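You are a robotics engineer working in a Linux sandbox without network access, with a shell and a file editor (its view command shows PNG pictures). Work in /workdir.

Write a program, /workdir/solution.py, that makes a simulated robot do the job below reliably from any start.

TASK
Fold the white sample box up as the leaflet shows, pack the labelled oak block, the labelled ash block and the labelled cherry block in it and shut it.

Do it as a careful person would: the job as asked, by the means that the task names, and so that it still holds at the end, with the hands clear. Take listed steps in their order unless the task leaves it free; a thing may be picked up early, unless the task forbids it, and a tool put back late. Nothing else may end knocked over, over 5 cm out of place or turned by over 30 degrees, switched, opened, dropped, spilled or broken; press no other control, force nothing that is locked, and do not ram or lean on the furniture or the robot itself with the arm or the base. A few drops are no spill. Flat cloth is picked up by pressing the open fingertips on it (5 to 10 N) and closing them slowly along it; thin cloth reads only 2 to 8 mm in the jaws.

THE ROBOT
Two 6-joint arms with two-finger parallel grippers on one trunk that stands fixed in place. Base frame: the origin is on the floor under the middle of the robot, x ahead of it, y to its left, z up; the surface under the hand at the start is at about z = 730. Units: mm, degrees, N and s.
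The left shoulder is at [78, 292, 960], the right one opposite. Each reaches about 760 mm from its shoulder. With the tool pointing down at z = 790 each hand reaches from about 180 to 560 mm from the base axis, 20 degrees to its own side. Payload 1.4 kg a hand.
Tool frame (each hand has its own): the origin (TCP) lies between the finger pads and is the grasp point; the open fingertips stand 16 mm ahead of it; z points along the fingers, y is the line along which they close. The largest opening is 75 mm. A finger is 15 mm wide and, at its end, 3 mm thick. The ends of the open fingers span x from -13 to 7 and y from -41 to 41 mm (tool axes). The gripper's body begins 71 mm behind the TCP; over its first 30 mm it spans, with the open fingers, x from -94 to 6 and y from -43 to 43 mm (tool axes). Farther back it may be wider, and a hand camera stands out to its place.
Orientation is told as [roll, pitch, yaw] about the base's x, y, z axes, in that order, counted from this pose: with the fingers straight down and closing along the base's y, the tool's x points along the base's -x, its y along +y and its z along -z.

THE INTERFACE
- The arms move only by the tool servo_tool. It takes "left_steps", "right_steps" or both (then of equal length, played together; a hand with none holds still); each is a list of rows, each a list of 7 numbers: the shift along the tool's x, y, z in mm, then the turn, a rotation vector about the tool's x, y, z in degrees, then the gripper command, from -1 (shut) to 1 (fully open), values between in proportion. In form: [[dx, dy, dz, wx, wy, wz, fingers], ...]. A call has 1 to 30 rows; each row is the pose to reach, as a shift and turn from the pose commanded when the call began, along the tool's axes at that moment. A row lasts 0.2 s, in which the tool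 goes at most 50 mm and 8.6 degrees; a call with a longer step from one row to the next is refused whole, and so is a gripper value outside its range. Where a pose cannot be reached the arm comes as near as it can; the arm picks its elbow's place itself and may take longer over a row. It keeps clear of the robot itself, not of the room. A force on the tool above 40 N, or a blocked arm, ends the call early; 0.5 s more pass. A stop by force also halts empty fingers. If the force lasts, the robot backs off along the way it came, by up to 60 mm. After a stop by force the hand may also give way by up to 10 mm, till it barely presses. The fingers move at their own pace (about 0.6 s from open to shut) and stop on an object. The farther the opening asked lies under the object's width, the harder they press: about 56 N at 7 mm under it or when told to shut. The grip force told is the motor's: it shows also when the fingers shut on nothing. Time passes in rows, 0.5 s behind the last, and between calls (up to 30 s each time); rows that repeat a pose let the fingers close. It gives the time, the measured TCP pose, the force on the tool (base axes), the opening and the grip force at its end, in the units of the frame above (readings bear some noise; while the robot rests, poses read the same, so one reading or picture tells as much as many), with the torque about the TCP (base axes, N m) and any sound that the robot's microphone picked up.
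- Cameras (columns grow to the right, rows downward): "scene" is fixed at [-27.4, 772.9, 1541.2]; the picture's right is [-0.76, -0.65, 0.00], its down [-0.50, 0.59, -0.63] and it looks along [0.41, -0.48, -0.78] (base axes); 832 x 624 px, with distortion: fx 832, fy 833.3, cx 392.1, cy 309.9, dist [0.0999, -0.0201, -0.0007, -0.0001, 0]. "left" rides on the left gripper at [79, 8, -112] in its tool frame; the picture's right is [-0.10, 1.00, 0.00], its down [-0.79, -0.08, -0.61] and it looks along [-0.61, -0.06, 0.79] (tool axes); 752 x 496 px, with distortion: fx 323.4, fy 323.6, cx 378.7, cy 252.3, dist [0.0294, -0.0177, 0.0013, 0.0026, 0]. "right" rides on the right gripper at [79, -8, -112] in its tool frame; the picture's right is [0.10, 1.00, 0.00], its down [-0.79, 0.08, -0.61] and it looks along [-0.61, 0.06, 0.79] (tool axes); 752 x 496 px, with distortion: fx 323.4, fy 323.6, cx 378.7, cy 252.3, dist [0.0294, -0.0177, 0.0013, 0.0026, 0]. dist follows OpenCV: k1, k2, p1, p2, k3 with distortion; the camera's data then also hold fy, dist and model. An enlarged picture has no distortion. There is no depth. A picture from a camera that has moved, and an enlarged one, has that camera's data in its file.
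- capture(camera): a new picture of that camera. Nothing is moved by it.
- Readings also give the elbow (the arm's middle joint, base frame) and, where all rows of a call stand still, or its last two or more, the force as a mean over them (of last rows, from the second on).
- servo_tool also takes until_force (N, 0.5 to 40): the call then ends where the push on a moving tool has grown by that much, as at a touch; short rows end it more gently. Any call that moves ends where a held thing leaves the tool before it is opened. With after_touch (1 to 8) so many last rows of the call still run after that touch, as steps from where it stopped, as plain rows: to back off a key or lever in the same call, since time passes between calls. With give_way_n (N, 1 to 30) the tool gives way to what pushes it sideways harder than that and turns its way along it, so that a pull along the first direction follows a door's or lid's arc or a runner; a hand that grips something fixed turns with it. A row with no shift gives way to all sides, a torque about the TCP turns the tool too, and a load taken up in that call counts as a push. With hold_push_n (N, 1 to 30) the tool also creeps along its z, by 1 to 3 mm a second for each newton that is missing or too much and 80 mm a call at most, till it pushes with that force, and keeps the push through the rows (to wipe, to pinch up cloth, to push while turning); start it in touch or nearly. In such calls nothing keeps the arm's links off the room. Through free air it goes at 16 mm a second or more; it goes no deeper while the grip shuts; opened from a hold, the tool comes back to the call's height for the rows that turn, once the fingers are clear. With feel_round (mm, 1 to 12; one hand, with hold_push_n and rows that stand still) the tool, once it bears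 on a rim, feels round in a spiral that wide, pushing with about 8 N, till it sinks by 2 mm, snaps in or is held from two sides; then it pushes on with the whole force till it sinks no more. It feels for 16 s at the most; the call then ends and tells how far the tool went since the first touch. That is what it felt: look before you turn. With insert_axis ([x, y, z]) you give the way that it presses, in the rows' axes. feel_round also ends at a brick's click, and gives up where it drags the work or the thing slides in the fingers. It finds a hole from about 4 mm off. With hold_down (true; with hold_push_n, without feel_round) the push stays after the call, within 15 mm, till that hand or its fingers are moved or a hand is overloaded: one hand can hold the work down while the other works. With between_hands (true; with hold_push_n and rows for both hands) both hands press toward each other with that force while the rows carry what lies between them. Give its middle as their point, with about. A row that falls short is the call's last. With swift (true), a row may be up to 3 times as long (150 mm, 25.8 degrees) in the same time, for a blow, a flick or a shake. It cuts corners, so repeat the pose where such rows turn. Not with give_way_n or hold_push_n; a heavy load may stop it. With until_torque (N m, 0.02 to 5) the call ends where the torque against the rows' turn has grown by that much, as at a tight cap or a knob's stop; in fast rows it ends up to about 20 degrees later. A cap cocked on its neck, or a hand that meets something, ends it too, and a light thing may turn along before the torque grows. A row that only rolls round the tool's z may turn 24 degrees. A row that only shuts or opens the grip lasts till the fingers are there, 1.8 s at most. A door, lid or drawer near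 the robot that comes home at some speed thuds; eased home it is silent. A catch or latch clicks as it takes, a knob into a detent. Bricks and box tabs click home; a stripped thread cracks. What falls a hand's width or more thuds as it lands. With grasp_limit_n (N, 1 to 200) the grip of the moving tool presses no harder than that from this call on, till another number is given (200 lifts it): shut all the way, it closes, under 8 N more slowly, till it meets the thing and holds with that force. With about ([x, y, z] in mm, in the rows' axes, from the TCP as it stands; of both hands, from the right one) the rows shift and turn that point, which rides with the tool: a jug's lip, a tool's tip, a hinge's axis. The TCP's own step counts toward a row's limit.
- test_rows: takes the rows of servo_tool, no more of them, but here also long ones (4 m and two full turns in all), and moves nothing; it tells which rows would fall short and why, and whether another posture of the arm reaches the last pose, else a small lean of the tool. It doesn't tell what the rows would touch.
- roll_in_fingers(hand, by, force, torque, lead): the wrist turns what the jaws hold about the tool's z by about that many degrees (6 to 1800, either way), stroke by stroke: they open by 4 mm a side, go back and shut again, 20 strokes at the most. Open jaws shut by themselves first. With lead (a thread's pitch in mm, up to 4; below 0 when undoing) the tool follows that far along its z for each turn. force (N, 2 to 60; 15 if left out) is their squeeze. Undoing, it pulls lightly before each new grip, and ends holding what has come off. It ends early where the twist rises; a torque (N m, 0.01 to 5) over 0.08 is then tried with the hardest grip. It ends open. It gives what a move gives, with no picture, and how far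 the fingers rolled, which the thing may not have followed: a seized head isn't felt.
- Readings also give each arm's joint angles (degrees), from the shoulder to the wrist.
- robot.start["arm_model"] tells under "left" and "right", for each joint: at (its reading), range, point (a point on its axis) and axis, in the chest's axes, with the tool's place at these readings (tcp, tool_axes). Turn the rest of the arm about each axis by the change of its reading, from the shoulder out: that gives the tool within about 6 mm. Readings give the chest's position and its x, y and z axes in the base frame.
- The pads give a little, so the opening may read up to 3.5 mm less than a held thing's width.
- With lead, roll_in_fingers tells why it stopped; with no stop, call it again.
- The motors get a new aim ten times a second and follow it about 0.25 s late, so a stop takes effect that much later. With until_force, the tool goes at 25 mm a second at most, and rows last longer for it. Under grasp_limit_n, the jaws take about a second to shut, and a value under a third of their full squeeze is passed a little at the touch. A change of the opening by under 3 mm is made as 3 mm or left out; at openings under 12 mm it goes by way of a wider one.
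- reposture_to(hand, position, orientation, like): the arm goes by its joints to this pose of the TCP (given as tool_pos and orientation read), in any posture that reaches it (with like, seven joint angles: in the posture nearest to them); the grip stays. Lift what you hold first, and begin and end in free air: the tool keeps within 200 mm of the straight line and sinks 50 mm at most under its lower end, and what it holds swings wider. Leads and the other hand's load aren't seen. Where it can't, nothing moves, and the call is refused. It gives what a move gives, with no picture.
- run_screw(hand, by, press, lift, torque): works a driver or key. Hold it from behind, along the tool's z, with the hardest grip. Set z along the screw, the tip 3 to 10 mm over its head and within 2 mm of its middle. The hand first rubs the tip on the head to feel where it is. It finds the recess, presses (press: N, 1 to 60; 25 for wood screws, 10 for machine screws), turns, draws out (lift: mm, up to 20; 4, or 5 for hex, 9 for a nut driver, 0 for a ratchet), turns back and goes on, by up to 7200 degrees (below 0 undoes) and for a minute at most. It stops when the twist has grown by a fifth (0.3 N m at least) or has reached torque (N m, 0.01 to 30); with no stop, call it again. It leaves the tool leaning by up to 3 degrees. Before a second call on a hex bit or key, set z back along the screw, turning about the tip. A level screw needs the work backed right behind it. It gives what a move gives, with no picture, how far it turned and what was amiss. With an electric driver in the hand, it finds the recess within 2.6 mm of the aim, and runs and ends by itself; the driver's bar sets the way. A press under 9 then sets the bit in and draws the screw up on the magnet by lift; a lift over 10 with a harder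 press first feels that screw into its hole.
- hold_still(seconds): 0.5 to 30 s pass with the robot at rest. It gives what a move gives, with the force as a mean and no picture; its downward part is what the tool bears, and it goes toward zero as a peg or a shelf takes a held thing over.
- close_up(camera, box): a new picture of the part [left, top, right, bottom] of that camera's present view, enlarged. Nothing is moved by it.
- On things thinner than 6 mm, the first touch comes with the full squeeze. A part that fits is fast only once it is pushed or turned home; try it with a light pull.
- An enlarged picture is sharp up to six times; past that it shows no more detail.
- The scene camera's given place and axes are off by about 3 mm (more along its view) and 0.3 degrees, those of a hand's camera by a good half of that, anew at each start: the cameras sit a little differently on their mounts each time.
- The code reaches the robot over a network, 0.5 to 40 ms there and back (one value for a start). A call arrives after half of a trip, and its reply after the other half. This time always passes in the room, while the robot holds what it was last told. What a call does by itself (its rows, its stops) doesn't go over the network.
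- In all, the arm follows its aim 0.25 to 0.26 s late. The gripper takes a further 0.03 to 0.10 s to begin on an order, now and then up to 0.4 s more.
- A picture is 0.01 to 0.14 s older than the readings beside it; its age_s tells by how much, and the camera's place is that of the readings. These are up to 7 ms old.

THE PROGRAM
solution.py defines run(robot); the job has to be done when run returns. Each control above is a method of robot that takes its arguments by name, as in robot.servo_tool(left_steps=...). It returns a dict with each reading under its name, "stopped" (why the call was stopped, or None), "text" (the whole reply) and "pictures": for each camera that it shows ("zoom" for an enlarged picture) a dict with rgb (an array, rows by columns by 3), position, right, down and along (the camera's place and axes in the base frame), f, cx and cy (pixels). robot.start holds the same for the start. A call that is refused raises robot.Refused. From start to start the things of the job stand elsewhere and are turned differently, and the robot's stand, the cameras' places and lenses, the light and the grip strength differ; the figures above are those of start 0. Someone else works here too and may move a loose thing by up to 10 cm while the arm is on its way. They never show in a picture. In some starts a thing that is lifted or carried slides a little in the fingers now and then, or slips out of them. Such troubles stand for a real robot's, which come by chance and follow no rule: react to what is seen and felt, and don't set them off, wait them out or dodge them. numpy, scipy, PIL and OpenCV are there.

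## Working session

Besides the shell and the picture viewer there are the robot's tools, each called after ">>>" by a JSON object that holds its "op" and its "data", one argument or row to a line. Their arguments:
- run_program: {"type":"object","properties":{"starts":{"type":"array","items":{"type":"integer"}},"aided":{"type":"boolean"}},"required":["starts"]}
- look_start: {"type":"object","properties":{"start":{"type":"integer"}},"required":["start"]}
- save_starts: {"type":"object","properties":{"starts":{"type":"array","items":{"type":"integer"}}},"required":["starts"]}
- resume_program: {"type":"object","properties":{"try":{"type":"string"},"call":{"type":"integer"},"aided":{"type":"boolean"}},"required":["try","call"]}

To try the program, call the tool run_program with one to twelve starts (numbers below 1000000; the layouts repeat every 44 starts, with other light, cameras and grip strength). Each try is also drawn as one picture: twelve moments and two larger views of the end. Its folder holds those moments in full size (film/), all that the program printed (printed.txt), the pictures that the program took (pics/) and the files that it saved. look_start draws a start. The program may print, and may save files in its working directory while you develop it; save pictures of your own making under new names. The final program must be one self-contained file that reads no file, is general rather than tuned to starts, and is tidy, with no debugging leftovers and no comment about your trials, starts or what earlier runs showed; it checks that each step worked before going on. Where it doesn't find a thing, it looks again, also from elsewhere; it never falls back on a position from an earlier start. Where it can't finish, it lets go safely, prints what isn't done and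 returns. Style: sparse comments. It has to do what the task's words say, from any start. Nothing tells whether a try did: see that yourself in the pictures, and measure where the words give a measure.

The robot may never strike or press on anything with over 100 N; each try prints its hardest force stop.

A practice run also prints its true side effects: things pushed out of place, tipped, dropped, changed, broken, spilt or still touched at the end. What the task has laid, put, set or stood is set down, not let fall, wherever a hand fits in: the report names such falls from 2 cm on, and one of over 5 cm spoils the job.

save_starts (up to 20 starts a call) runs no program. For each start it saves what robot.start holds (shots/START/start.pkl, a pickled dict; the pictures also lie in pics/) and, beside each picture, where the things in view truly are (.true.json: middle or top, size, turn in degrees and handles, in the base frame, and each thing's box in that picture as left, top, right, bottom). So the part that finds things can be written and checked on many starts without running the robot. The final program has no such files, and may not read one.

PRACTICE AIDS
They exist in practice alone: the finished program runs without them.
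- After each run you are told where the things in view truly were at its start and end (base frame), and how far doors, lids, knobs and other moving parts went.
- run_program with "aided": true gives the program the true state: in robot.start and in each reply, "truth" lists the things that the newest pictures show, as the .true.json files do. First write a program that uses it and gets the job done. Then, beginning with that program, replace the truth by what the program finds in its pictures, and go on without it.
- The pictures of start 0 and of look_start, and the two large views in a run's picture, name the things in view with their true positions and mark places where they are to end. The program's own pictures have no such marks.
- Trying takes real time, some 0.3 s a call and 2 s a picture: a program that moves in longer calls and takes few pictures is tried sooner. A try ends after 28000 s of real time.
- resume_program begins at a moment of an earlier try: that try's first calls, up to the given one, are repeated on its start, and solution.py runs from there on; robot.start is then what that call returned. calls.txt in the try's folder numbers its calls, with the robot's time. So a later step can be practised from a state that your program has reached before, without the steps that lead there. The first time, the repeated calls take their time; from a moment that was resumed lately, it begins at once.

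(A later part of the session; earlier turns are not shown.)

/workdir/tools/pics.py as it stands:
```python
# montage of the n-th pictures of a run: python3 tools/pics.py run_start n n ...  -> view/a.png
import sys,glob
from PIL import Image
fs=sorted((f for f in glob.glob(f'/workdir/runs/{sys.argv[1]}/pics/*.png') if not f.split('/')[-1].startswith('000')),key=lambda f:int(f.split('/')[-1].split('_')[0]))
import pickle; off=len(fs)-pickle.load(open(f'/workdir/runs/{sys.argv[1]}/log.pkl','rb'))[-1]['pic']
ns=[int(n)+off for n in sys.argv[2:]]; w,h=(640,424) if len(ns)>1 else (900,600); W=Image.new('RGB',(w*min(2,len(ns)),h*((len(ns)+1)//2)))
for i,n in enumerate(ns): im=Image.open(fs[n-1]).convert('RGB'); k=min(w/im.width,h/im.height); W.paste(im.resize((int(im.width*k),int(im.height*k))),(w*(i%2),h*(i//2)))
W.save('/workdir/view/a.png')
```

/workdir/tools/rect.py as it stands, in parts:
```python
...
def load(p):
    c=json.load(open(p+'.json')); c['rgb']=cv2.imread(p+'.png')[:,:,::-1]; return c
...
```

```bash
cd /workdir; sed -n 290,619p src/fold.py
```

```text
        if self.radius() > self.RADIUS + 3.5:
            deeper = self.astride(self.RADIUS - self.radius())._replace(opening=20.0)
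            self.arm.grip(20.0, hold=1)
            self.go(deeper, step=2, hold=1)
            self.clasp()
        front, top, inner = self.rest()
        states = np.linspace((front, np.clip(0.6 * (top + inner), 62 - front, 92 - front)), (84, 6), 6)
        self.follow(*[self.grasped(*state, self.DEPTH, 0, load) for state, load in zip(states[1:], (1.5, 3, 4, 4, 4))])
        self.cell.wait(2)
        told(self, 'stood r%.1f' % self.radius(), True)  #D
        # A light grip lets the fingertips give way where they reach beyond the crease.
        self.go(self.grasped(70, 16, self.DEPTH + 2), hold=3, grasp_limit_n=17)
        told(self, 'deep r%.1f' % self.radius(), True)  #D
        self.go(*[pressing(self.grasped(*state, self.DEPTH + 4), press) for *state, press in np.linspace((60, 28, 2), (28, 74, 4), 8)],
                hold=14)
        told(self, 'bent', True)  #D
        self.release(self.grasped(44, 42, self.DEPTH + 4), 70)


class Roll(Flap):
    """The inner fingertip stands the front up and takes the inner wall over and down; then the jaws squeeze it home."""
    MOMENT, SNUG = 220.0, 9.0

    def behind(self, front, bend, off=0.0, load=1.0):
        top = min(0.75 * bend, 50)
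        end, edge, slope = chain(front, top, bend - top)
        slope = max(slope, 95)
        tip = edge - np.interp(slope, (100, 150), (24, 20)) * vec(cos(slope), sin(slope)) + (2 * max(sin(slope), 0) + off, 0)
        push, lift = load * self.MOMENT * tip[::-1] / (tip @ tip)
        width = max(14, end[0] - tip[0] + np.interp(slope, (105, 140), (0, 24)))
        return self.aim(*tip, self.tilt, width, push, lift, finger=-1)

    def wiping(self, height, extra=0.0, push=1.2):
        """From the inner fingertip's height on down; the outer finger keeps it from slipping off the inner wall."""
        width = np.interp(height, (20, 30, 40, 50, 56, 62), (18, 23, 28, 34, 44, 52))
        return self.aim(max(1.5 - width, -30), max(height - 8, 12), np.interp(height, (28, 50), (0, self.tilt)), width,
                        np.interp(height, (20, 35), (0, push)), -np.interp(height, (20, 35, 58, 66), (6, 9, 6, 3)) - extra, finger=-1)

    def strain(self, spots):
        return self.off_line(spots) / 12

    def rest(self):
        return self.cell.angles['front'], bend_of(self.cell.angles, 'inner')

    def squeeze(self, width, press=0.0, opening=None, tilt=0.0, height=14.0):
        return pressing(self.aim(1.5, height, tilt, width), press)._replace(opening=width if opening is None else opening)

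    def outline(self):
        start = self.behind(*self.rest(), 14, 0)
        return [lifted(start, 50), start, self.behind(70, 60), self.wiping(58), self.wiping(35, 4), self.squeeze(10, 9)]

    def perform(self, hold, ridge):
        super().perform(hold)
        seated = 7 < self.arm.read('opening') < 11 and self.seat(ridge)
        self.go(self.squeeze(10, 0, 24 if seated else 75), hold=2)
        told(self, 'open', True)  #D
        retreat(self.cell, self.arm, 70)

    def roll(self, front, bend):
        self.go(self.behind(front, bend, 14, 0), step=15, ease=True)
        self.arm.settle()
        self.go(self.behind(front, bend, 0, 0), step=8, grasp_limit_n=200)
        SPY.watch = self  #D
        self.follow(*[self.behind(front, bend, 0, load)
                      for front, bend, load in np.linspace((front + 6, bend + 10, 0.3), (87, min(bend + 30, 120), 1), 6)])
        SPY.watch = None  #D
        extra, push = 0.0, 1.2
        for _ in range(18):
            height = self.tip(-1)[1]
            if height < 19:
                break
            self.go(self.wiping(height, extra, push), step=4)
            told(self, 'wipe %d' % extra, True)  #D
            if self.tip(-1)[1] < height - 3:
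                extra /= 2
            elif extra < 7.5 - 3 * min(push, 0):
                extra += 3
            else:
                # Pressed hard on the sides, the front wall levers its ears in under the inner wall.
                self.go(self.wiping(height + 8, -3, -1.5), step=4, hold=2)
                told(self, 'eased', True)  #D
                extra, push = 3.0, max(push - 1.4, -1.0)

    def run(self):
        self.roll(*self.rest())
        self.clamp()

    def clamp(self):
        """The tabs wedge on the base unless the hand eases upward as it squeezes."""
        for tilt in (0, 0, -3, 3, -3, 0, -6, 4, -6, 0):
            self.go(self.squeeze(10, -2, 0, tilt), hold=6, grasp_limit_n=200)
            told(self, 'hard', True)  #D
            if self.tip(-1)[1] > 26:
                self.go(self.squeeze(10, 2, 0), hold=6, grasp_limit_n=9)
                for press in (10, 14, 17, 20):
                    if self.tip(-1)[1] > 20:
                        self.go(self.squeeze(10, press, 0), hold=4, step=2)
                told(self, 'down', True)  #D
            elif self.arm.read('opening') < 11:
                break
        self.go(self.squeeze(10, 0, 0), grasp_limit_n=200)

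    def latched(self):
        return self.cell.heard.count('click') > 1

    def seat(self, ridge):
        """The other hand presses on the wall top, while the jaws hold the tabs over their slots and stroke them down."""
        cell, presser = self.cell, Work(self.cell, self.cell.other(self.arm))
        cell.angles.update(LATCHED)
        presser.arm.opening = ridge.opening
        travel(cell, presser.arm, cell.box @ lifted(ridge, 28).pose)
        presser.sight()
        for width in self.SNUG + vec(0, -0.4, 0.4, -0.8):
            self.go(self.squeeze(width), hold=4)
            told(self, 'held', True)  #D
            presser.stand(ridge, -ridge.force[2])
            told(self, 'ridge', True); note('   presser', presser.where(ridge.at), presser.arm.read('force'))  #D
            if not self.latched():
                self.go(self.squeeze(width, 8, height=8), hold=10, step=2)
                told(self, 'stroked', True)  #D
            self.go(self.squeeze(14), hold=10, step=2)
            told(self, 'loosed', True)  #D
            presser.step_off(ridge, 8)
            if self.latched():
                break
            self.clamp()
        retreat(cell, presser.arm, 50)
        return self.latched()


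class Reroll(Roll):
    """For an inner wall that has stuck half way home."""

    def outline(self):
        return [lifted(self.astride(), 55), self.astride(), self.squeeze(40, 6), self.squeeze(10, 9)]

    def astride(self):
        return self.aim(14, 14, 0, 66)

    def roll(self, front, bend):
        self.go(self.astride(), step=15, ease=True)
        self.go(self.squeeze(40), self.squeeze(24, 4), self.squeeze(18, 2), step=4, grasp_limit_n=200)


def on_ridge():
    """Shut jaws whose ends lie across the wall top."""
    aims = [Aim(placed((u, -82.5, 52), rv((0, tilt, 0)) @ leaning(heading, lean)), NONE, TIP, 0.0)
            for u in (-72, -50, 50, 72) for heading in (-115, -90, -65, 65, 90, 115)
            for lean in (-10, 0, 10) for tilt in range(-45, 46, 15)]
    return Holds(aims, 28.0, slice(-1, None), card_points(LATCHED, ['back']), 116.0)


# name: how far the ear is turned, and where it should come to rest. The front wall is to find its ears in its way,
# or it pushes them under the inner wall; the back wall is to find them out of its way.
EARS = {'back ear+': (165.0, 85), 'front ear+': (132.0, 60), 'back ear-': (165.0, 85), 'front ear-': (132.0, 60)}


class Ear(Work):
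    """Grasps an ear from above and turns it round the end of its side wall."""

    def __init__(self, cell, arm, name, flip, lean):
        super().__init__(cell, arm, flip, lean)
        # Where the fingers' broad side faces the crease, it comes up against the side wall.
        over = EARS[name][0]
        self.radius, self.over = (40.0, over) if flip > 0 else (47.0, min(over, 162.0 + lean))
        self.name, self.cost = name, abs(lean) / 3 + (over - self.over) ** 2 / 7
        self.signs = np.sign(PANELS[name][3][0] + (0,))
        self.R = leaning(90 * flip * self.signs[1], lean)

    @classmethod
    def ways(cls, cell, name):
        return [cls(cell, arm, name, flip, lean) for arm in cell.arms.values() for flip in (1, -1) for lean in (0, -12, 12, 24)]

    def aim(self, angle, opening):
        grasp = placed(self.signs * (96.5, 83.2 + self.radius, 0) + 25 * UP, self.R)
        turn = about(self.signs * (96.5, 83.2, 0), UP * angle * self.signs[0] * self.signs[1])
        return Aim(turn @ grasp, NONE, TIP, opening)

    def astride(self, height):
        splay = 40 * cos(self.cell.angles[PANELS[self.name][0]])
        return moved(T(p=(self.signs[0] * splay, 0, height)), self.aim(self.cell.angles[self.name], 46))

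    def strain(self, spots):
        return 400 / np.linalg.norm(spots - self.signs * (96.5, 83.2, 0), axis=1)

    def outline(self):
        start = self.cell.angles[self.name]
        return [self.astride(45), self.astride(0)] + [self.aim(max(a, start), 3) for a in (55, 110, self.over)]

    def run(self):
        start, rest = self.cell.angles[self.name], 0.56 * self.over
        self.go(self.astride(32), ease=True)
        self.arm.settle()
        self.go(self.astride(0), step=12, ease=True)
        self.go(self.aim(start, 18))
        self.arm.grip(0.0, grasp_limit_n=35)
        told(self, 'grasp')  #D
        if self.arm.read('opening') < 1.2:
            raise Trouble('the ear is not in the jaws')
        self.go(*[self.aim(a, 0.0) for a in np.linspace(start, self.over, 12)[1:]], hold=22, turn=8)
        told(self, 'over', True)  #D
        self.go(*[self.aim(a, 0.0) for a in np.linspace(self.over, rest, 5)[1:]], turn=8)
        self.go(self.aim(rest, 24), self.aim(rest, 24), lifted(self.aim(rest, 24), 50), step=15)


BASE_SPOTS = [(u, v) for u in (-25, 0, 25) for v in (-45, 0, 45)]
BACK_SPOTS = [(u, v) for u in (-25, 0, 25) for v in (25, 50, 65)]
FRONT_SPOTS, LID_SPOTS = [(-60, -165), (0, -165), (60, -165)], [(-40, 170), (40, 170)]
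LATCHED = {'front': 90.0, 'top': 88.0, 'inner': 92.0, 'front ear+': 90.0, 'front ear-': 90.0, 'side+': 90.0, 'side-': 90.0}


def bend(cell, name, stroke, goal, least):
    """Works at a crease till it rests at the goal, or till some strokes have gained nothing."""
    cell.failures.clear()
    while cell.angles[name] < goal and cell.failures.total() < (14 if cell.angles[name] < least else 2):
        before = cell.angles[name]
        stroke(cell, name)
        if cell.angles[name] < before + 1.5:
            cell.failures[cell.chosen] += 1
    if cell.angles[name] < least:
        raise Trouble('a flap keeps springing back')


def curling(cell, name):
    """A flap has to be well ajar before it can be nipped."""
    height = FLAPS[name][2] * sin(cell.angles[name])
    pinches = Pinch.ways(cell, name, tilts=(32, 19)) if height < 16 else []
    nips = Nip.ways(cell, name) if height > 6 else []
    for work in pinches:
        work.cost += (32 - work.tilt) / 2.6 + 3 * max(0, height - 7.5)
    for work in nips:
        work.cost += 5 * max(0, 9.5 - height)
    return Job(cell, pinches + nips, family(name))


def curl(cell, name):
    perform(cell, curling(cell, name), [name])


def side_stroke(cell, name):
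    if cell.angles[name] < 48:
        curl(cell, name)
    else:
        perform(cell, Job(cell, Tilt.ways(cell, name, range(-45, 46, 15)), family(name)), family(name))


def ear_stroke(cell, name):
    moving, sweep = [name, PANELS[name][0]], [{name: a} for a in (0, 60, 100, 150)]
    spots = BASE_SPOTS + LID_SPOTS + ([] if cell.locked else FRONT_SPOTS)
    perform(cell, Job(cell, Ear.ways(cell, name), moving, sweep, standing_on(spots, 12.0)), moving, 6.0)


def tuck_stroke(cell, name):
    if cell.angles[name] < 44:
        curl(cell, name)
    else:
        perform(cell, Job(cell, Hook.ways(cell, name, (0, -10, 10), (22, 8)), [name], [{name: a} for a in (60, 100, 150)],
                          standing_on(BASE_SPOTS, 18.0)), [name])


def fold_sides(cell):
    for name in sorted(('side+', 'side-'), key=lambda name: -curling(cell, name).rate(cell.box).score):
        bend(cell, name, side_stroke, 76, 68)


def fold_ears(cell):
    for name, (_, goal) in EARS.items():
        bend(cell, name, ear_stroke, goal, goal - 12)


def square_sides(cell):
    for name in ('side+', 'side-'):
        if cell.angles[name] < 78:
            perform(cell, gripping(cell, name), [name], 6.0)


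def stand_front(cell):
    """Raises the front wall till it stays ajar, and creases its top."""
    def raising():
        return Job(cell, Raise.ways(cell, 'front', leans, (14,)), moving, [{'front': 35, 'top': 16, 'inner': 30}], holds)
    moving, leans, holds = family('front'), (0, -10, 10), standing_on(BACK_SPOTS, 14.0)
    for count in range(10):
        if cell.angles['front'] > 24:
            creasing = Job(cell, Crease.ways(cell, 'front', leans), moving, [{'front': 80, 'top': 6, 'inner': 10}], holds)
            if perform(cell, creasing, ['front', 'inner']) and cell.angles['front'] > 18:
                return
        else:
            if sum(cell.angles[name] for name in moving) < 10 + 4 * min(count, 4):
                perform(cell, Both(Job(cell, FrontPinch.ways(cell, 'inner', tilts=(33,)), moving), raising()), ['inner'], 8.0)
            perform(cell, raising(), ['front', 'inner'])
            if cell.angles['front'] > 24:
                continue
        cell.failures[cell.chosen] += 1
    raise Trouble('the front wall keeps springing back')


def raise_front(cell):
    cell.failures.clear()
    stand_front(cell)


def roll_front(cell):
    cell.failures.clear()
    cell.heard = ''
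    for again in range(6):
        stuck = cell.angles['front'] > 75
        if stuck:
            cell.angles.update(top=50.0, inner=110.0)
        else:
            if again:
                stand_front(cell)
            square_sides(cell)
        works = (Reroll if stuck else Roll).ways(cell, 'front', (0, -10, 10, -20, 20), (12,), 40)
        perform(cell, Job(cell, works, family('front') + ['front ear+', 'front ear-'], [{'front': 85, 'top': 30, 'inner': 60}],
                          standing_on(BACK_SPOTS, 16.0), on_ridge()), ['front', 'inner'])
        if abs(cell.angles['front'] - 90) < 7 and cell.heard.count('click') > 1:
            cell.angles.update(LATCHED)
            cell.locked.update(LATCHED)
            return
        cell.failures[cell.chosen] += 1
    raise Trouble('the tabs stay out of their slots')


def fold_lid_flaps(cell):
    """The wings are left splayed: they hold the lid shut by bearing on the side walls."""
    for name in ('wing+', 'wing-'):
        bend(cell, name, curl, 48, 40)
    bend(cell, 'tuck', tuck_stroke, 95, 86)
    if min(cell.angles['back ear+'], cell.angles['back ear-']) < 82:
        fold_ears(cell)
```

```bash
cd /workdir; sed -n 1,289p src/fold.py; python3 tools/pics.py 090_start14 294 296 297 307
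```

```text
# ---------------------------------------------------------------- folding

# name: the crease's middle, the way out, the flap's width, and how far along the crease a hand may work
FLAPS = {'side+': ((96.5, 0), (1, 0), 47.0, 60), 'side-': ((-96.5, 0), (-1, 0), 47.0, 60),
         'wing+': ((92.2, 230), (1, 0), 39.5, 30), 'wing-': ((-92.2, 230), (-1, 0), 39.5, 30),
         'tuck': ((0, 297.2), (0, 1), 39.1, 50),
         'front': ((0, -86.5), (0, -1), 99.5, 15), 'inner': ((0, -141.4), (0, -1), 44.6, 15)}


class Flap(Work):
    """Jaws across a crease whose flap lies on the table, the outer pad on the flap."""

    def __init__(self, cell, arm, name, shift, flip, lean, tilt):
        super().__init__(cell, arm, shift, flip, lean, tilt)
        crease, out, self.length, _ = FLAPS[name]
        self.name, self.out, self.lean, self.tilt = name, vec(*out, 0), lean, tilt
        self.axis = np.cross(UP, self.out)
        self.crease = vec(*crease, 0) + shift * self.axis
        self.R = leaning(np.degrees(np.arctan2(out[1], out[0])) + 90 * flip, lean)
        self.outer = np.sign(self.out @ self.R[:, 1])
        self.cost = abs(lean) / 3 + abs(shift) / 25

    @classmethod
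    def ways(cls, cell, name, leans=(0,), tilts=(0,), span=None):
        span = span or FLAPS[name][3]
        return [cls(cell, arm, name, shift, flip, lean, tilt) for arm in cell.arms.values()
                for shift in np.linspace(-span, span, 5 if span > 30 else 3) for flip in (1, -1) for lean in leans for tilt in tilts]

    def aim(self, reach, height, tilt, width, push=0.0, lift=0.0, finger=1):
        """The outer (or inner) fingertip `reach` beyond the crease, the tool leaning outward by `tilt`."""
        at = sole(self.lean) + vec(0, finger * self.outer * width / 2, 0)
        pose = placed(self.crease + self.out * reach + UP * height, rv(self.axis * tilt) @ self.R, at)
        return Aim(pose, UP * lift - self.out * push, at, width)

    def tip(self, finger=1):
        p = self.where(sole(self.lean) + vec(0, finger * self.outer * self.arm.read('opening') / 2, 0)) - self.crease
        return p @ self.out, p[2]

    def off_line(self, spots):
        return np.abs((spots - self.crease) @ self.axis)


class Pinch(Flap):
    """Squeezes the flap's edge against the inner finger's foothold and tips it up, so that it stays ajar."""
    PRESS, WIDTH, WIDEST, SHARE = 19.5, 66.0, 75.0, 0.85

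    def __init__(self, *manner):
        super().__init__(*manner)
        self.ajar, self.level, self.wide = max(0, self.cell.angles[self.name]), 0.0, self.WIDTH + 8
        self.inset = min(self.WIDTH - self.length * cos(self.ajar), 42)

    def straddle(self, inset, tilt, width, press=0.0, share=1.0, opening=None):
        """The inner finger stands `inset` behind the crease and bears that share of the press."""
        aim = self.aim(-inset, CARD, -tilt, width, finger=-1)
        at = aim.at * (1, 2 * share - 1, 1)
        return pressing(aim._replace(at=at, opening=width if opening is None else opening), press)

    def flat(self, width, press, opening=None):
        return self.straddle(self.inset, self.level - np.degrees(CARD / width), width, press, self.SHARE, opening)

    def land(self):
        """Sets one fingertip on the card and the other on the table, and feels how level the jaws are."""
        self.touch(self.straddle(self.inset, -np.degrees(CARD / self.wide), self.wide, share=0.5), 12)
        self.level = np.degrees((self.tip()[1] - self.tip(-1)[1] + CARD) / self.wide)
        self.go(self.flat(self.wide, self.PRESS))

    def outline(self):
        return [lifted(self.straddle(self.inset, 0, self.wide), 45), self.straddle(self.inset, -3, self.wide, self.PRESS),
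                self.straddle(self.inset, self.tilt + 1, self.WIDTH - 5, self.PRESS)]

    def firmest(self):
        """The hardest press that the arm has room for here."""
        for press in np.arange(26, self.PRESS, -1.5):
            aims = stacked([self.straddle(self.inset, tilt, self.WIDTH, press) for tilt in (-3, self.tilt)])
            margin, led, lead = loaded(self.cell, self.arm, moved(self.frame(), aims))
            if min(*margin, *(110 - lead), *(between(led, bulk(self.cell.other(self.arm))) - 8)) > 0:
                return press
        return self.PRESS

    def run(self):
        L, ajar, press = self.length, self.ajar, self.firmest()
        # Too light a grip loses the edge, too hard a one pulls the inner finger off its foothold.
        grip = ((12.5, 16, 10) if ajar < 6.5 else (7, 10, 5))[self.cell.failures.total() % 3]
        self.land()
        self.go(self.flat(self.WIDTH, press, 0), hold=9, grasp_limit_n=grip)
        note('   pinch', press, grip)  #D
        told(self, 'shut')  #D
        if self.arm.read('opening') > self.WIDEST:
            self.inset -= self.arm.read('opening') - self.WIDEST + 2
            self.go(self.flat(self.WIDEST - 2, 7, self.WIDEST - 3), hold=4)
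            self.go(self.flat(self.WIDEST - 2, press, self.WIDEST - 3))
            told(self, 'slid')  #D
        held, foot, aims, tilt = self.arm.read('opening'), -self.tip(-1)[0], [], 0.0
        for angle in np.arange(ajar + 3, 90, 3):
            reach = held + L * (cos(angle) - cos(ajar)) + 1.5 * (sin(angle) - sin(ajar))
            height = L * sin(angle) - 1.5
            tilt = np.degrees(np.arctan2(height, reach) - np.arcsin(min(1, (L * sin(ajar) + 1.5) / np.hypot(reach, height))))
            aim = self.straddle(foot, self.level + tilt, reach * cos(tilt) + height * sin(tilt), press,
                                min(1, self.SHARE + (angle - ajar) / 20), 0)
            # A crease sets only with time, and the edge may slip off before the end.
            aims += [aim._replace(force=aim.force - 3 * self.out * min(1, (tilt + 3) / 15))] * (2 if angle > 17 else 1)
            if tilt > self.tilt:
                break
        if held > L - 4:
            self.go(*aims, hold=12)
            told(self, 'top', True)  #D
            self.go(self.straddle(foot + 1, tilt, min(75, self.arm.read('opening') + 10), 8),
                    self.straddle(foot + 1, tilt / 2, self.wide - 2, 5))
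        clear = self.straddle(foot + 1, 0, self.wide)
        self.go(pressing(clear, 3), lifted(clear, 6), lifted(self.straddle(foot - 8, 0, self.wide), 55))


class FrontPinch(Pinch):
    """The inner finger has to stand on the narrow wall top, or two creases share the bend and both spring back."""
    WIDTH, WIDEST = 54.0, 49.0


class Nip(Pinch):
    """Shuts the jaws on a flap that is ajar: its edge stays on the outer pad while the hand rises with it."""
    PRESS, OVER, SLANT = 12.0, 110.0, 4.0

    def holding(self, angle, width, press=1.0):
        L, tilt = self.length, min(self.SLANT, 90 - angle)
        edge = vec(L * cos(angle) + 1.5 * sin(angle), 1.5 + L * sin(angle) - 1.5 * cos(angle))
        aim = self.aim(*(edge - L * sin(self.ajar) * vec(sin(tilt), cos(tilt))), tilt - self.level, width or CARD)
        return pressing(aim._replace(at=aim.at * (1, 0, 1), opening=width), press)

    def outline(self):
        return super().outline()[:2] + [self.holding(self.OVER, 0)]

    def run(self):
        reach, angles = self.length * cos(self.ajar), np.arange(self.ajar, 90 - self.SLANT)
        widths = (self.length * sin(self.ajar) * cos(angles + self.SLANT) + CARD) / sin(angles + self.SLANT)
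        self.land()
        self.go(self.flat(self.WIDTH, self.PRESS, self.WIDTH - 1), hold=2, grasp_limit_n=200)
        aims = [self.holding(self.ajar, width, 9) for width in np.linspace(61, reach, int((61 - reach) / 4) + 2)]
        for width in np.linspace(reach, 13, max(2, int((reach - 13) / 3.2) + 1))[1:]:
            angle = np.interp(-width, -widths, angles)
            aims += [self.holding(angle, width, np.interp(angle, (15, 40), (6, 2.5)))] * 2
        self.go(*aims, hold=1)
        self.go(*[self.holding(a, 0) for a in np.linspace(min(angle + 12, 90), 90, 6)], grasp_limit_n=50)
        self.go(*[self.holding(a, 0) for a in np.linspace(90, self.OVER, 4)], hold=17)
        told(self, 'over', True)  #D
        loose = self.holding(85, 0, 0)._replace(opening=50.0)
        self.go(self.holding(85, 0, 0))
        self.go(loose, loose, lifted(loose, 45), grasp_limit_n=200)


class Hook(Flap):
    """Lays a flap that stands half upright almost flat on its panel, so that it springs back upright."""
    MOMENT, OVER = 200.0, 172.0  # N mm that a crease takes; degrees

    def behind(self, angle, moment=0.0):
        r = self.length - 16
        return self.aim(r * cos(angle) + 1.5 * sin(angle), 1.5 + r * sin(angle) - 1.5 * cos(angle), 5, 30,
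                        moment / r * sin(angle), moment / r * cos(angle))

    def strain(self, spots):
        return self.off_line(spots) / 25

    def edge(self, gap):
        angle = self.cell.angles[self.name]
        return self.aim(self.length * cos(angle) + 18 * sin(self.tilt) + gap, self.length * sin(angle) - 18, self.tilt, 60)

    def outline(self):
        return [lifted(self.edge(12), 45), self.edge(12), self.behind(90, 200), self.behind(160, 300)]

    def run(self):
        ajar, over = self.cell.angles[self.name], self.OVER
        self.stand(self.edge(12), 0)
        self.go(self.edge(0), *[self.behind(angle, self.MOMENT * np.clip((angle - ajar) / (ajar + 15), 0, 1))
                                for angle in np.linspace(max(70, ajar + 10), over - 15, 6)], self.behind(over, 1.4 * self.MOMENT))
        self.cell.wait(5)
        told(self, 'over', True)  #D
        self.go(*[self.behind(a, m) for a, m in zip(np.linspace(over, 80, 5)[1:], self.MOMENT * vec(0.5, 0.2, 0, 0))],
                self.aim(16, self.length - 16, 5, 46), self.aim(16, 75, 5, 46), step=15)


class Tilt(Wall):
    """Bends a side that stands half upright inward, as far as its ears allow."""
    OVER = 144.0

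    def outline(self):
        return super().outline() + [self.aim(118), self.aim(self.OVER)]

    def run(self):
        self.take()
        self.go(*[pressing(self.aim(angle), 2) for angle in np.linspace(90, self.OVER, 10)[1:]], hold=2)
        self.cell.wait(5)
        told(self, 'over', True)  #D
        self.go(*map(self.aim, np.linspace(self.OVER, 96, 7)[1:]))
        self.leave()


def chain(front, top, inner, back=0.0):
    """Reach and height of the front wall's top and of a point `back` from the inner wall's edge, and that wall's slope."""
    slopes = np.cumsum((front, top, inner))
    points = np.cumsum(vec(48.2, 6.7, 44.6 - back)[:, None] * np.c_[cos(slopes), sin(slopes)], 0) + (0, 1.5)
    return points[0], points[2] + 1.5 * vec(sin(slopes[2]), -cos(slopes[2])), slopes[2]


class Front(Flap):
    """Jaws on the faces of the inner wall, with the front wall following."""

    def grasped(self, front, top, depth, opening=0.0, load=0.0):
        _, tip, slope = chain(front, top, 0, depth)
        return self.aim(*tip, 90 - slope, max(opening, 3), load * sin(front), load * cos(front))._replace(opening=opening)

    def strain(self, spots):
        return self.off_line(spots) / 25

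    def rest(self):
        return vec(*(max(0, self.cell.angles[name]) for name in family('front')))

    def clasp(self):
        self.arm.grip(0.0, hold=2, grasp_limit_n=50)
        told(self, 'grasp', True)  #D
        if self.arm.read('opening') < 1.2:
            raise Trouble('the front wall is not in the jaws')

    def release(self, aim, way):
        loose = aim._replace(opening=34.0)
        self.go(aim, loose, loose, loose._replace(pose=backed(loose.pose, way)), grasp_limit_n=200)


class Raise(Front):
    """Hooks the front wall up by its far edge, grasps that, and stands the wall up."""
    DEPTH = 9.0
    # The three creases' angles, the push and the jaws' opening while the edge rides on the outer pad.
    WAY = (0, 3, 8, 6, 30), (1, 6, 11, 6, 30), (5, 9, 16, 5.5, 30), (12, 12, 21, 4.5, 22), (22, 14, 25, 3.7, 14)

    def riding(self, front, top, inner, push=0.0, width=30.0, gap=0.0):
        _, edge, slope = chain(front, top, inner)
        tip = edge - np.clip(chain(*self.rest())[1][1], 6, 15) * vec(sin(self.tilt), cos(self.tilt))
        lift = np.clip(min(200, 12 * slope) - push * edge[1], 0, 200) / edge[0] * (push > 0)
        return self.aim(tip[0] + gap, max(tip[1], 0), self.tilt, width, push, lift)

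    def outline(self):
        start = self.riding(*self.rest(), gap=11)
        return [lifted(start, 40), start, self.riding(22, 14, 26, 4), self.grasped(48, 28, self.DEPTH, 34),
                self.grasped(82, 14, self.DEPTH, 0, 3)]

    def run(self):
        rest = self.rest()
        start = self.riding(*rest, gap=11)
        press = 3.0 * (apply(start.pose, start.at)[2] < 2)
        (self.touch if press else self.stand)(start, 2 * press)
        self.go(pressing(self.riding(*rest), press, -2 * self.out), pressing(self.riding(*rest), press, -5.5 * self.out), step=4)
        told(self, 'edge')  #D
        way = [(np.maximum(rest, step[:3]), *step[3:]) for step in self.WAY if sum(step[:3]) > rest.sum() - 8]
        self.go(*[self.riding(*state, push, width) for state, push, width in way or [(rest, 3.7, 14)]], step=8)
        told(self, 'up', True)  #D
        self.clasp()
        self.go(self.grasped(48, 28, self.DEPTH, 0, 3), step=8, hold=2)
        told(self, 'lifted', True)  #D
        self.follow(*[self.grasped(*state, self.DEPTH, 0, 2.5) for state in np.linspace((57, 24), (82, 14), 4)])
        self.cell.wait(3)
        told(self, 'stood', True)  #D
        self.release(self.grasped(52, 18, self.DEPTH), 40)


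class Crease(Front):
    """Grasps the inner wall as deep as the wall top, and bends both over there."""
    DEPTH, RADIUS = 52.5, 47.0

    def astride(self, back=0.0):
        front, top, inner = self.rest()
        end, edge, _ = chain(front, top, inner)
        slope = np.clip(front + 0.6 * (top + inner), 62, 92)
        along, across = vec(cos(slope), sin(slope)), vec(sin(slope), -cos(slope))
        span = (edge - end) @ across
        return self.aim(*(end + across * span / 2 + along * (back - 1)), 90 - slope, min(abs(span) + 28, 70), finger=0)

    def outline(self):
        return [self.astride(72), self.astride(), self.grasped(84, 6, self.DEPTH, 14, 4.5),
                pressing(self.grasped(28, 74, self.DEPTH), 4)]

    def radius(self):
        """How far the fingertips are from the front wall's foot."""
        return np.linalg.norm(np.subtract(self.tip(0), (0, 1.5)))

    def run(self):
        self.go(self.astride(62), ease=True)
        self.arm.settle()
        self.go(self.astride(), step=10, ease=True)
        self.arm.settle()
        told(self, 'astride', True)  #D
        self.clasp()
```

View /workdir/view/a.png

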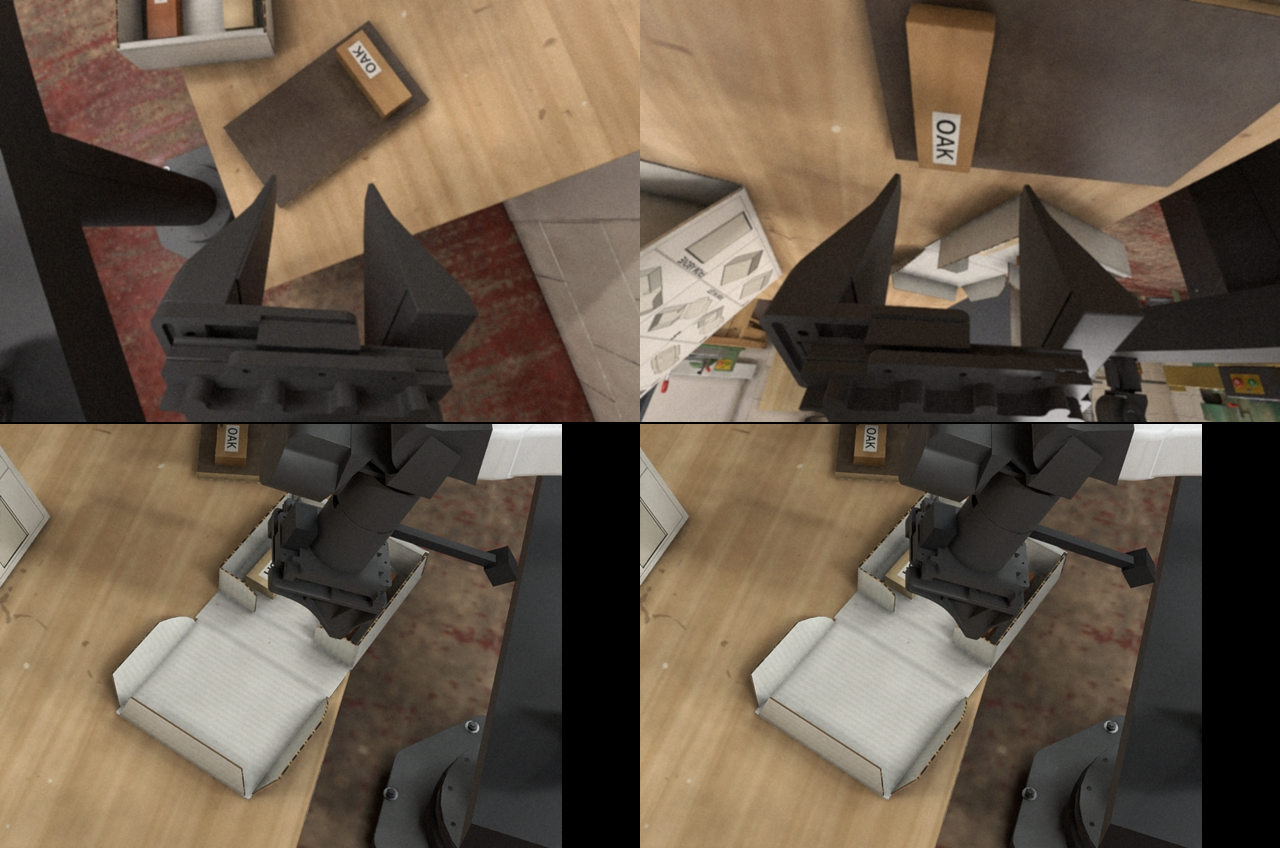

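```bash
cd /workdir; cat tools/rows.py; sed -n 312,345p runs/090_start14/log.txt | cut -c1-260; sed -n 1004,1016p runs/090_start14/calls.txt | cut -c1-250
```

```text
# rows.py run first last hand : readings per call
import pickle,sys,glob,numpy as np
np.set_printoptions(suppress=True,precision=1,linewidth=200)
d=glob.glob(f'/workdir/runs/{sys.argv[1]}*')[0]; L=pickle.load(open(d+'/log.pkl','rb')); h=sys.argv[4]
for i in range(int(sys.argv[2])-1,min(len(L),int(sys.argv[3]))):
    r=L[i]
    if h+'_opening' not in r: continue
    a=r['arms'][h]; B=r['box'][:3,:3].T
    print(i+1,r['time'],'open',r[h+'_opening'],float(a['opening']),'G',r[h+'_grasp_force'],'lead',B@(a['sent'][:3,3]-r[h+'_tool_pos']),'pos',B@(r[h+'_tool_pos']-r['box'][:3,3]),'ori',r[h+'_orientation'],'F',-B@r[h+'_force'],{t['name'][17:]:t['now'] for t in r.get('truth') or [] if any(k in t['name'] for k in sys.argv[5:]) and 'now' in t})
983    peek p289 
994 check p292 t1698 sup 690 0.83 err [-10.6  -5.8  -0.8]  |  
994 -- ck
997   blocks p293 cherry cherry [-6.3 -4.9 -1.5] -1 m2 ; oak oak [-15.1  -6.7   0. ] -2 m10 ;
1000   blocks p294 oak oak [-19.6 -16.5   0. ] -1 m2 ;
1003   blocks p295 cherry cherry [-7.  -5.3 -1.5] -1 m2 ; ash ash [-8.4 -7.5 -1.5] -1 m3 ;
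1003 pack 2 1 oak 15 u 3 [ 0.4  0.  -0.9] [-0.1  0.  11. ]
1008   blocks p296 oak oak [-6.1 -6.8  0. ] -1 m2 ;
1009   !! stopped in row 3 (right hand): the force on the tool passed its limit at 48 
1009 TROUBLE the right arm was stopped
1010    peek p297 
1012   !! stopped in row 2 (right hand): the force on the tool passed its limit at 40 
1013   !! stopped in row 4 (right hand): the force on the tool passed its limit at 40 
1021 check p300 t1734 sup 447 0.56 err [-14.4  -8.2  -1.2]  |  
1028 check p303 t1752 sup 1173 0.73 err [-12.1  -5.7  -1. ]  |  
1028 -- ck
1032   blocks p304 cherry cherry [-9.2 -6.1 -1.5] -1 m3 ; ash ash [-12.2  -7.6  -1.5] -2 m11 ;
1035   blocks p305 oak oak [-19.9 -16.1   0. ] -2 m3 ;
1035 pack 2 1 oak 17 u 2 [ 0.6  0.  -0.8] [-3.7  0.  10.6]
1039   blocks p306 oak oak [ -9.5 -10.9   0. ] -1 m2 ;
1041   !! stopped in row 2 (right hand): the force on the tool passed its limit at 40 
1041 TROUBLE the right arm was stopped
1042    peek p307 
1045   !! stopped in row 2 (right hand): the force on the tool passed its limit at 40 
1053 check p310 t1786 sup 480 0.67 err [-11.4  -5.3  -0.8]  |  
1059 check p313 t1800 sup 1150 0.77 err [-11.3  -5.2  -0.8]  |  
1059 -- ck
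1063   blocks p314 cherry cherry [-8.8 -6.6 -1.5] -2 m3 ; ash ash [-11.5  -8.1  -1.5] -2 m11 ;
1066   blocks p315 oak oak [-19.7 -15.5   0. ] -1 m3 ;
1066 pack 2 1 oak 24 u 2 [ 0.6  0.  -0.8] [-3.7  0.  10.6]
1070   blocks p316 oak oak [-10.6 -10.6   0. ] 0 m2 ;
1077    touch right -2.8 -6.9
1079    held 41.4 32.4
1083    peek p317 
1004 1711.8 s servo_tool
1005 1718.3 s servo_tool
1006 1722.0 s servo_tool
1007 1723.0 s hold_still
1008 1723.0 s capture
1009 1724.2 s servo_tool
1010 1724.2 s close_up
1011 1725.0 s servo_tool
1012 1726.2 s servo_tool
1013 1727.5 s servo_tool
1014 1728.4 s reposture_to
1015 1730.1 s servo_tool
1016 1731.0 s reposture_to
```

```bash
cd /workdir; python3 - <<'E'
import pickle,numpy as np
np.set_printoptions(suppress=True,precision=1,linewidth=220)
L=pickle.load(open('runs/090_start14/log.pkl','rb'))
for i in list(range(1003,1018))+list(range(1035,1047))+list(range(1066,1080)):
    r=L[i]
    if 'right_opening' in r: print(i+1,r['kind'],r['right_tool_pos'],r['right_orientation'],'F',r['right_force'],'q',r['right_joint angles'],'sent',r['arms']['right']['sent'][:3,3],(r.get('stopped') or '')[:200])
E
```

```text
1004 servo_tool  [442.8, -250.5, 980.9] [-2.0, 39.7, -116.9] F [1.6, -0.7, 1.1] q [-13.5, 12.9, 0.0, 105.4, 53.2, 51.1, 105.7] sent [ 445.1 -251.8  979.9] 
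1005 servo_tool  [509.3, -164.5, 895.4] [24.9, -16.9, 24.7] F [-12.6, -2.1, -2.0] q [8.5, 48.8, 0.0, 56.8, 65.5, 61.5, -17.7] sent [ 508.2 -164.2  890.3] 
1006 servo_tool  [569.3, -87.0, 838.4] [-7.6, -23.8, 107.4] F [-14.6, -5.7, -0.2] q [20.1, 68.0, 0.0, 31.0, 71.5, 66.9, -83.8] sent [564.  -87.2 829.3] 
1007 hold_still  [567.8, -87.3, 837.0] [-7.2, -23.8, 107.2] F [-13.3, -5.5, -1.7] q [20.1, 68.0, 0.0, 31.3, 71.6, 66.8, -83.7] sent [564.  -87.2 829.3] 
1009 servo_tool  [571.2, -83.5, 793.8] [-5.9, -23.9, 107.1] F [10.9, 3.3, 0.6] q [20.3, 74.0, 0.0, 28.9, 69.2, 66.7, -83.9] sent [578.5 -76.3 787.4] stopped in row 3 (right hand): the force on the tool passed its limit at 48 N (the readings are from after the stop); the commanded pose is now the measured one
1011 servo_tool  [569.9, -84.5, 795.5] [-5.7, -23.8, 106.9] F [-22.3, -7.7, -0.7] q [20.3, 73.4, 0.0, 29.7, 69.2, 66.7, -83.9] sent [572.6 -83.5 794.6] 
1012 servo_tool  [562.0, -87.8, 783.4] [-3.1, -23.6, 105.9] F [12.6, 4.4, 0.4] q [20.2, 74.7, 0.0, 29.8, 70.3, 66.8, -83.9] sent [572.6 -83.5 794.6] stopped in row 2 (right hand): the force on the tool passed its limit at 40 N (the readings are from after the stop); the commanded pose is now the measured one
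1013 servo_tool  [585.0, -86.4, 803.5] [-9.6, -23.7, 108.4] F [12.1, 4.0, -1.6] q [19.6, 72.2, 0.0, 30.7, 66.0, 66.9, -84.5] sent [ 565.9 -102.5  846.7] stopped in row 4 (right hand): the force on the tool passed its limit at 40 N (the readings are from after the stop); the commanded pose is now the measured one
1014 reposture_to  [573.1, -90.9, 796.9] [-5.9, -23.6, 106.9] F [12.2, 2.9, -0.5] q [19.6, 73.5, 0.0, 29.2, 69.7, 66.9, -84.5] sent [585.  -86.4 803.5] 
1015 servo_tool  [572.0, -91.2, 795.6] [-5.6, -23.6, 106.8] F [11.4, 3.3, -0.8] q [19.6, 73.5, 0.0, 29.5, 69.7, 66.9, -84.5] sent [585.  -86.4 803.5] 
1016 reposture_to  [580.9, -87.0, 795.5] [-8.3, -23.6, 107.9] F [-4.9, -1.6, -0.7] q [19.7, 73.2, 0.0, 30.4, 66.6, 66.9, -84.5] sent [585.  -86.4 803.5] 
1017 servo_tool  [461.0, 36.6, 981.5] [-33.2, -20.7, 154.5] F [5.7, 2.9, 4.8] q [34.2, 33.6, 0.0, 66.6, 57.4, 57.9, -107.5] sent [458.6  38.9 981.6] 
1018 hold_still  [461.0, 36.5, 979.9] [-33.2, -20.7, 154.5] F [8.2, 4.2, 3.5] q [34.2, 33.6, 0.0, 67.0, 56.9, 57.9, -107.6] sent [458.6  38.9 981.6] 
1036 servo_tool  [512.4, -172.3, 905.4] [27.3, -27.4, 33.0] F [-10.1, -0.5, -1.7] q [5.9, 44.8, 0.0, 63.0, 61.1, 53.5, -30.2] sent [ 510.9 -171.5  901.2] 
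1037 servo_tool  [565.3, -92.1, 829.6] [-6.9, -35.1, 107.9] F [-14.9, -3.2, -1.1] q [16.1, 67.1, 0.0, 36.5, 69.2, 54.9, -87.3] sent [564.4 -91.7 827.6] 
1038 hold_still  [566.3, -92.0, 831.1] [-7.3, -35.2, 108.1] F [-13.9, -3.7, -2.4] q [16.1, 67.1, 0.0, 36.2, 69.2, 54.9, -87.3] sent [564.4 -91.7 827.6] 
1040 servo_tool  [582.7, -86.5, 801.3] [-9.6, -35.0, 110.2] F [-24.3, -6.2, 3.1] q [16.2, 74.2, 0.0, 29.2, 67.8, 54.8, -88.2] sent [574.6 -85.8 785.5] 
1041 servo_tool  [573.1, -89.5, 787.4] [-6.6, -35.6, 108.6] F [5.6, -0.2, 0.5] q [16.0, 74.8, 0.0, 30.9, 68.1, 54.3, -88.5] sent [572.6 -85.9 782.6] stopped in row 2 (right hand): the force on the tool passed its limit at 40 N (the readings are from after the stop); the commanded pose is now the measured one
1043 servo_tool  [574.9, -88.5, 792.4] [-7.3, -35.6, 109.0] F [-5.7, -1.2, -0.8] q [16.0, 74.5, 0.0, 30.3, 68.4, 54.3, -88.5] sent [572.4 -89.1 785.2] 
1044 servo_tool  [578.0, -87.4, 795.8] [-8.3, -35.5, 109.7] F [-11.8, -3.1, -0.6] q [16.1, 74.4, 0.0, 29.8, 68.1, 54.4, -88.5] sent [572.4 -89.1 785.2] 
1045 servo_tool  [570.0, -90.9, 783.5] [-5.4, -35.6, 107.9] F [15.1, 3.6, -1.6] q [15.9, 75.1, 0.0, 31.0, 68.6, 54.3, -88.5] sent [569.6 -90.1 805.7] stopped in row 2 (right hand): the force on the tool passed its limit at 40 N (the readings are from after the stop); the commanded pose is now the measured one
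1046 reposture_to  [566.4, -92.0, 779.9] [-4.3, -35.7, 107.2] F [15.5, 1.8, -2.3] q [15.9, 75.5, 0.0, 31.1, 69.1, 54.3, -88.5] sent [570.  -90.9 783.5] 
1047 servo_tool  [565.9, -91.9, 779.9] [-4.2, -35.7, 107.2] F [10.4, 2.0, -2.3] q [15.9, 75.3, 0.0, 31.5, 69.0, 54.3, -88.5] sent [570.  -90.9 783.5] 
1067 servo_tool  [507.8, -173.0, 904.5] [27.4, -27.6, 32.7] F [-10.9, -0.7, -1.6] q [5.8, 43.3, 0.0, 65.9, 59.5, 53.4, -30.1] sent [ 506.7 -171.7  900. ] 
1068 servo_tool  [564.1, -91.8, 834.4] [-7.5, -35.2, 107.9] F [-3.9, -0.2, 0.1] q [16.2, 65.4, 0.0, 38.9, 67.9, 54.9, -86.9] sent [561.6 -92.2 827.6] 
1069 hold_still  [563.9, -91.8, 834.2] [-7.4, -35.2, 107.9] F [-9.4, -2.4, -0.2] q [16.2, 65.4, 0.0, 38.8, 67.9, 54.9, -86.9] sent [561.6 -92.2 827.6] 
1071 servo_tool  [575.7, -87.6, 788.2] [-7.6, -35.1, 108.5] F [-15.3, -2.9, -0.6] q [16.2, 73.4, 0.0, 33.5, 65.4, 54.9, -87.4] sent [574.7 -85.5 786. ] 
1072 servo_tool  [569.2, -88.8, 783.8] [-5.6, -35.2, 107.9] F [-2.8, -1.6, -0.4] q [16.3, 74.3, 0.0, 32.5, 67.4, 54.9, -88.0] sent [569.2 -86.3 786.9] 
1073 servo_tool  [569.6, -88.3, 789.9] [-5.9, -35.2, 107.5] F [17.1, 3.4, -2.1] q [16.3, 73.3, 0.0, 33.2, 67.2, 54.9, -87.3] sent [574.4 -84.5 803.6] 
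1074 servo_tool  [571.3, -87.6, 778.7] [-6.6, -35.2, 108.0] F [-4.9, -1.2, 1.1] q [16.4, 73.3, 0.0, 35.7, 64.1, 54.9, -87.3] sent [569.  -86.1 768.6] 
1075 servo_tool  [577.9, -85.3, 775.8] [-8.0, -35.1, 109.0] F [6.9, 1.9, -0.4] q [16.4, 75.2, 0.0, 32.8, 64.1, 54.9, -87.5] sent [575.5 -84.4 772.1] 
1076 servo_tool  [572.1, -87.4, 773.6] [-6.5, -35.1, 108.2] F [5.8, 0.7, -0.8] q [16.4, 74.6, 0.0, 34.4, 64.4, 54.9, -87.7] sent [576.  -84.5 787. ] 
1077 servo_tool  [569.2, -87.7, 762.1] [-6.0, -35.0, 108.0] F [5.0, 0.3, 6.9] q [16.4, 74.7, 0.0, 36.6, 62.5, 55.0, -87.7] sent [554.2 -97.8 730.5] 
1078 servo_tool  [570.8, -87.6, 769.4] [-6.7, -35.1, 108.6] F [-8.4, -2.7, -1.2] q [16.4, 73.9, 0.0, 36.7, 62.7, 54.9, -87.9] sent [571.9 -85.7 772.2] 
1079 servo_tool  [571.0, -87.3, 768.6] [-6.7, -35.1, 108.7] F [-5.6, -1.7, -1.1] q [16.4, 74.2, 0.0, 36.1, 63.0, 54.9, -88.0] sent [571.9 -85.7 772.2] 
1080 servo_tool  [382.7, 127.7, 844.3] [-3.4, -42.3, 75.1] F [3.0, 1.6, 1.3] q [50.4, 38.8, 0.0, 91.6, 8.9, 76.8, -18.6] sent [381.  128.8 838.5] 
```

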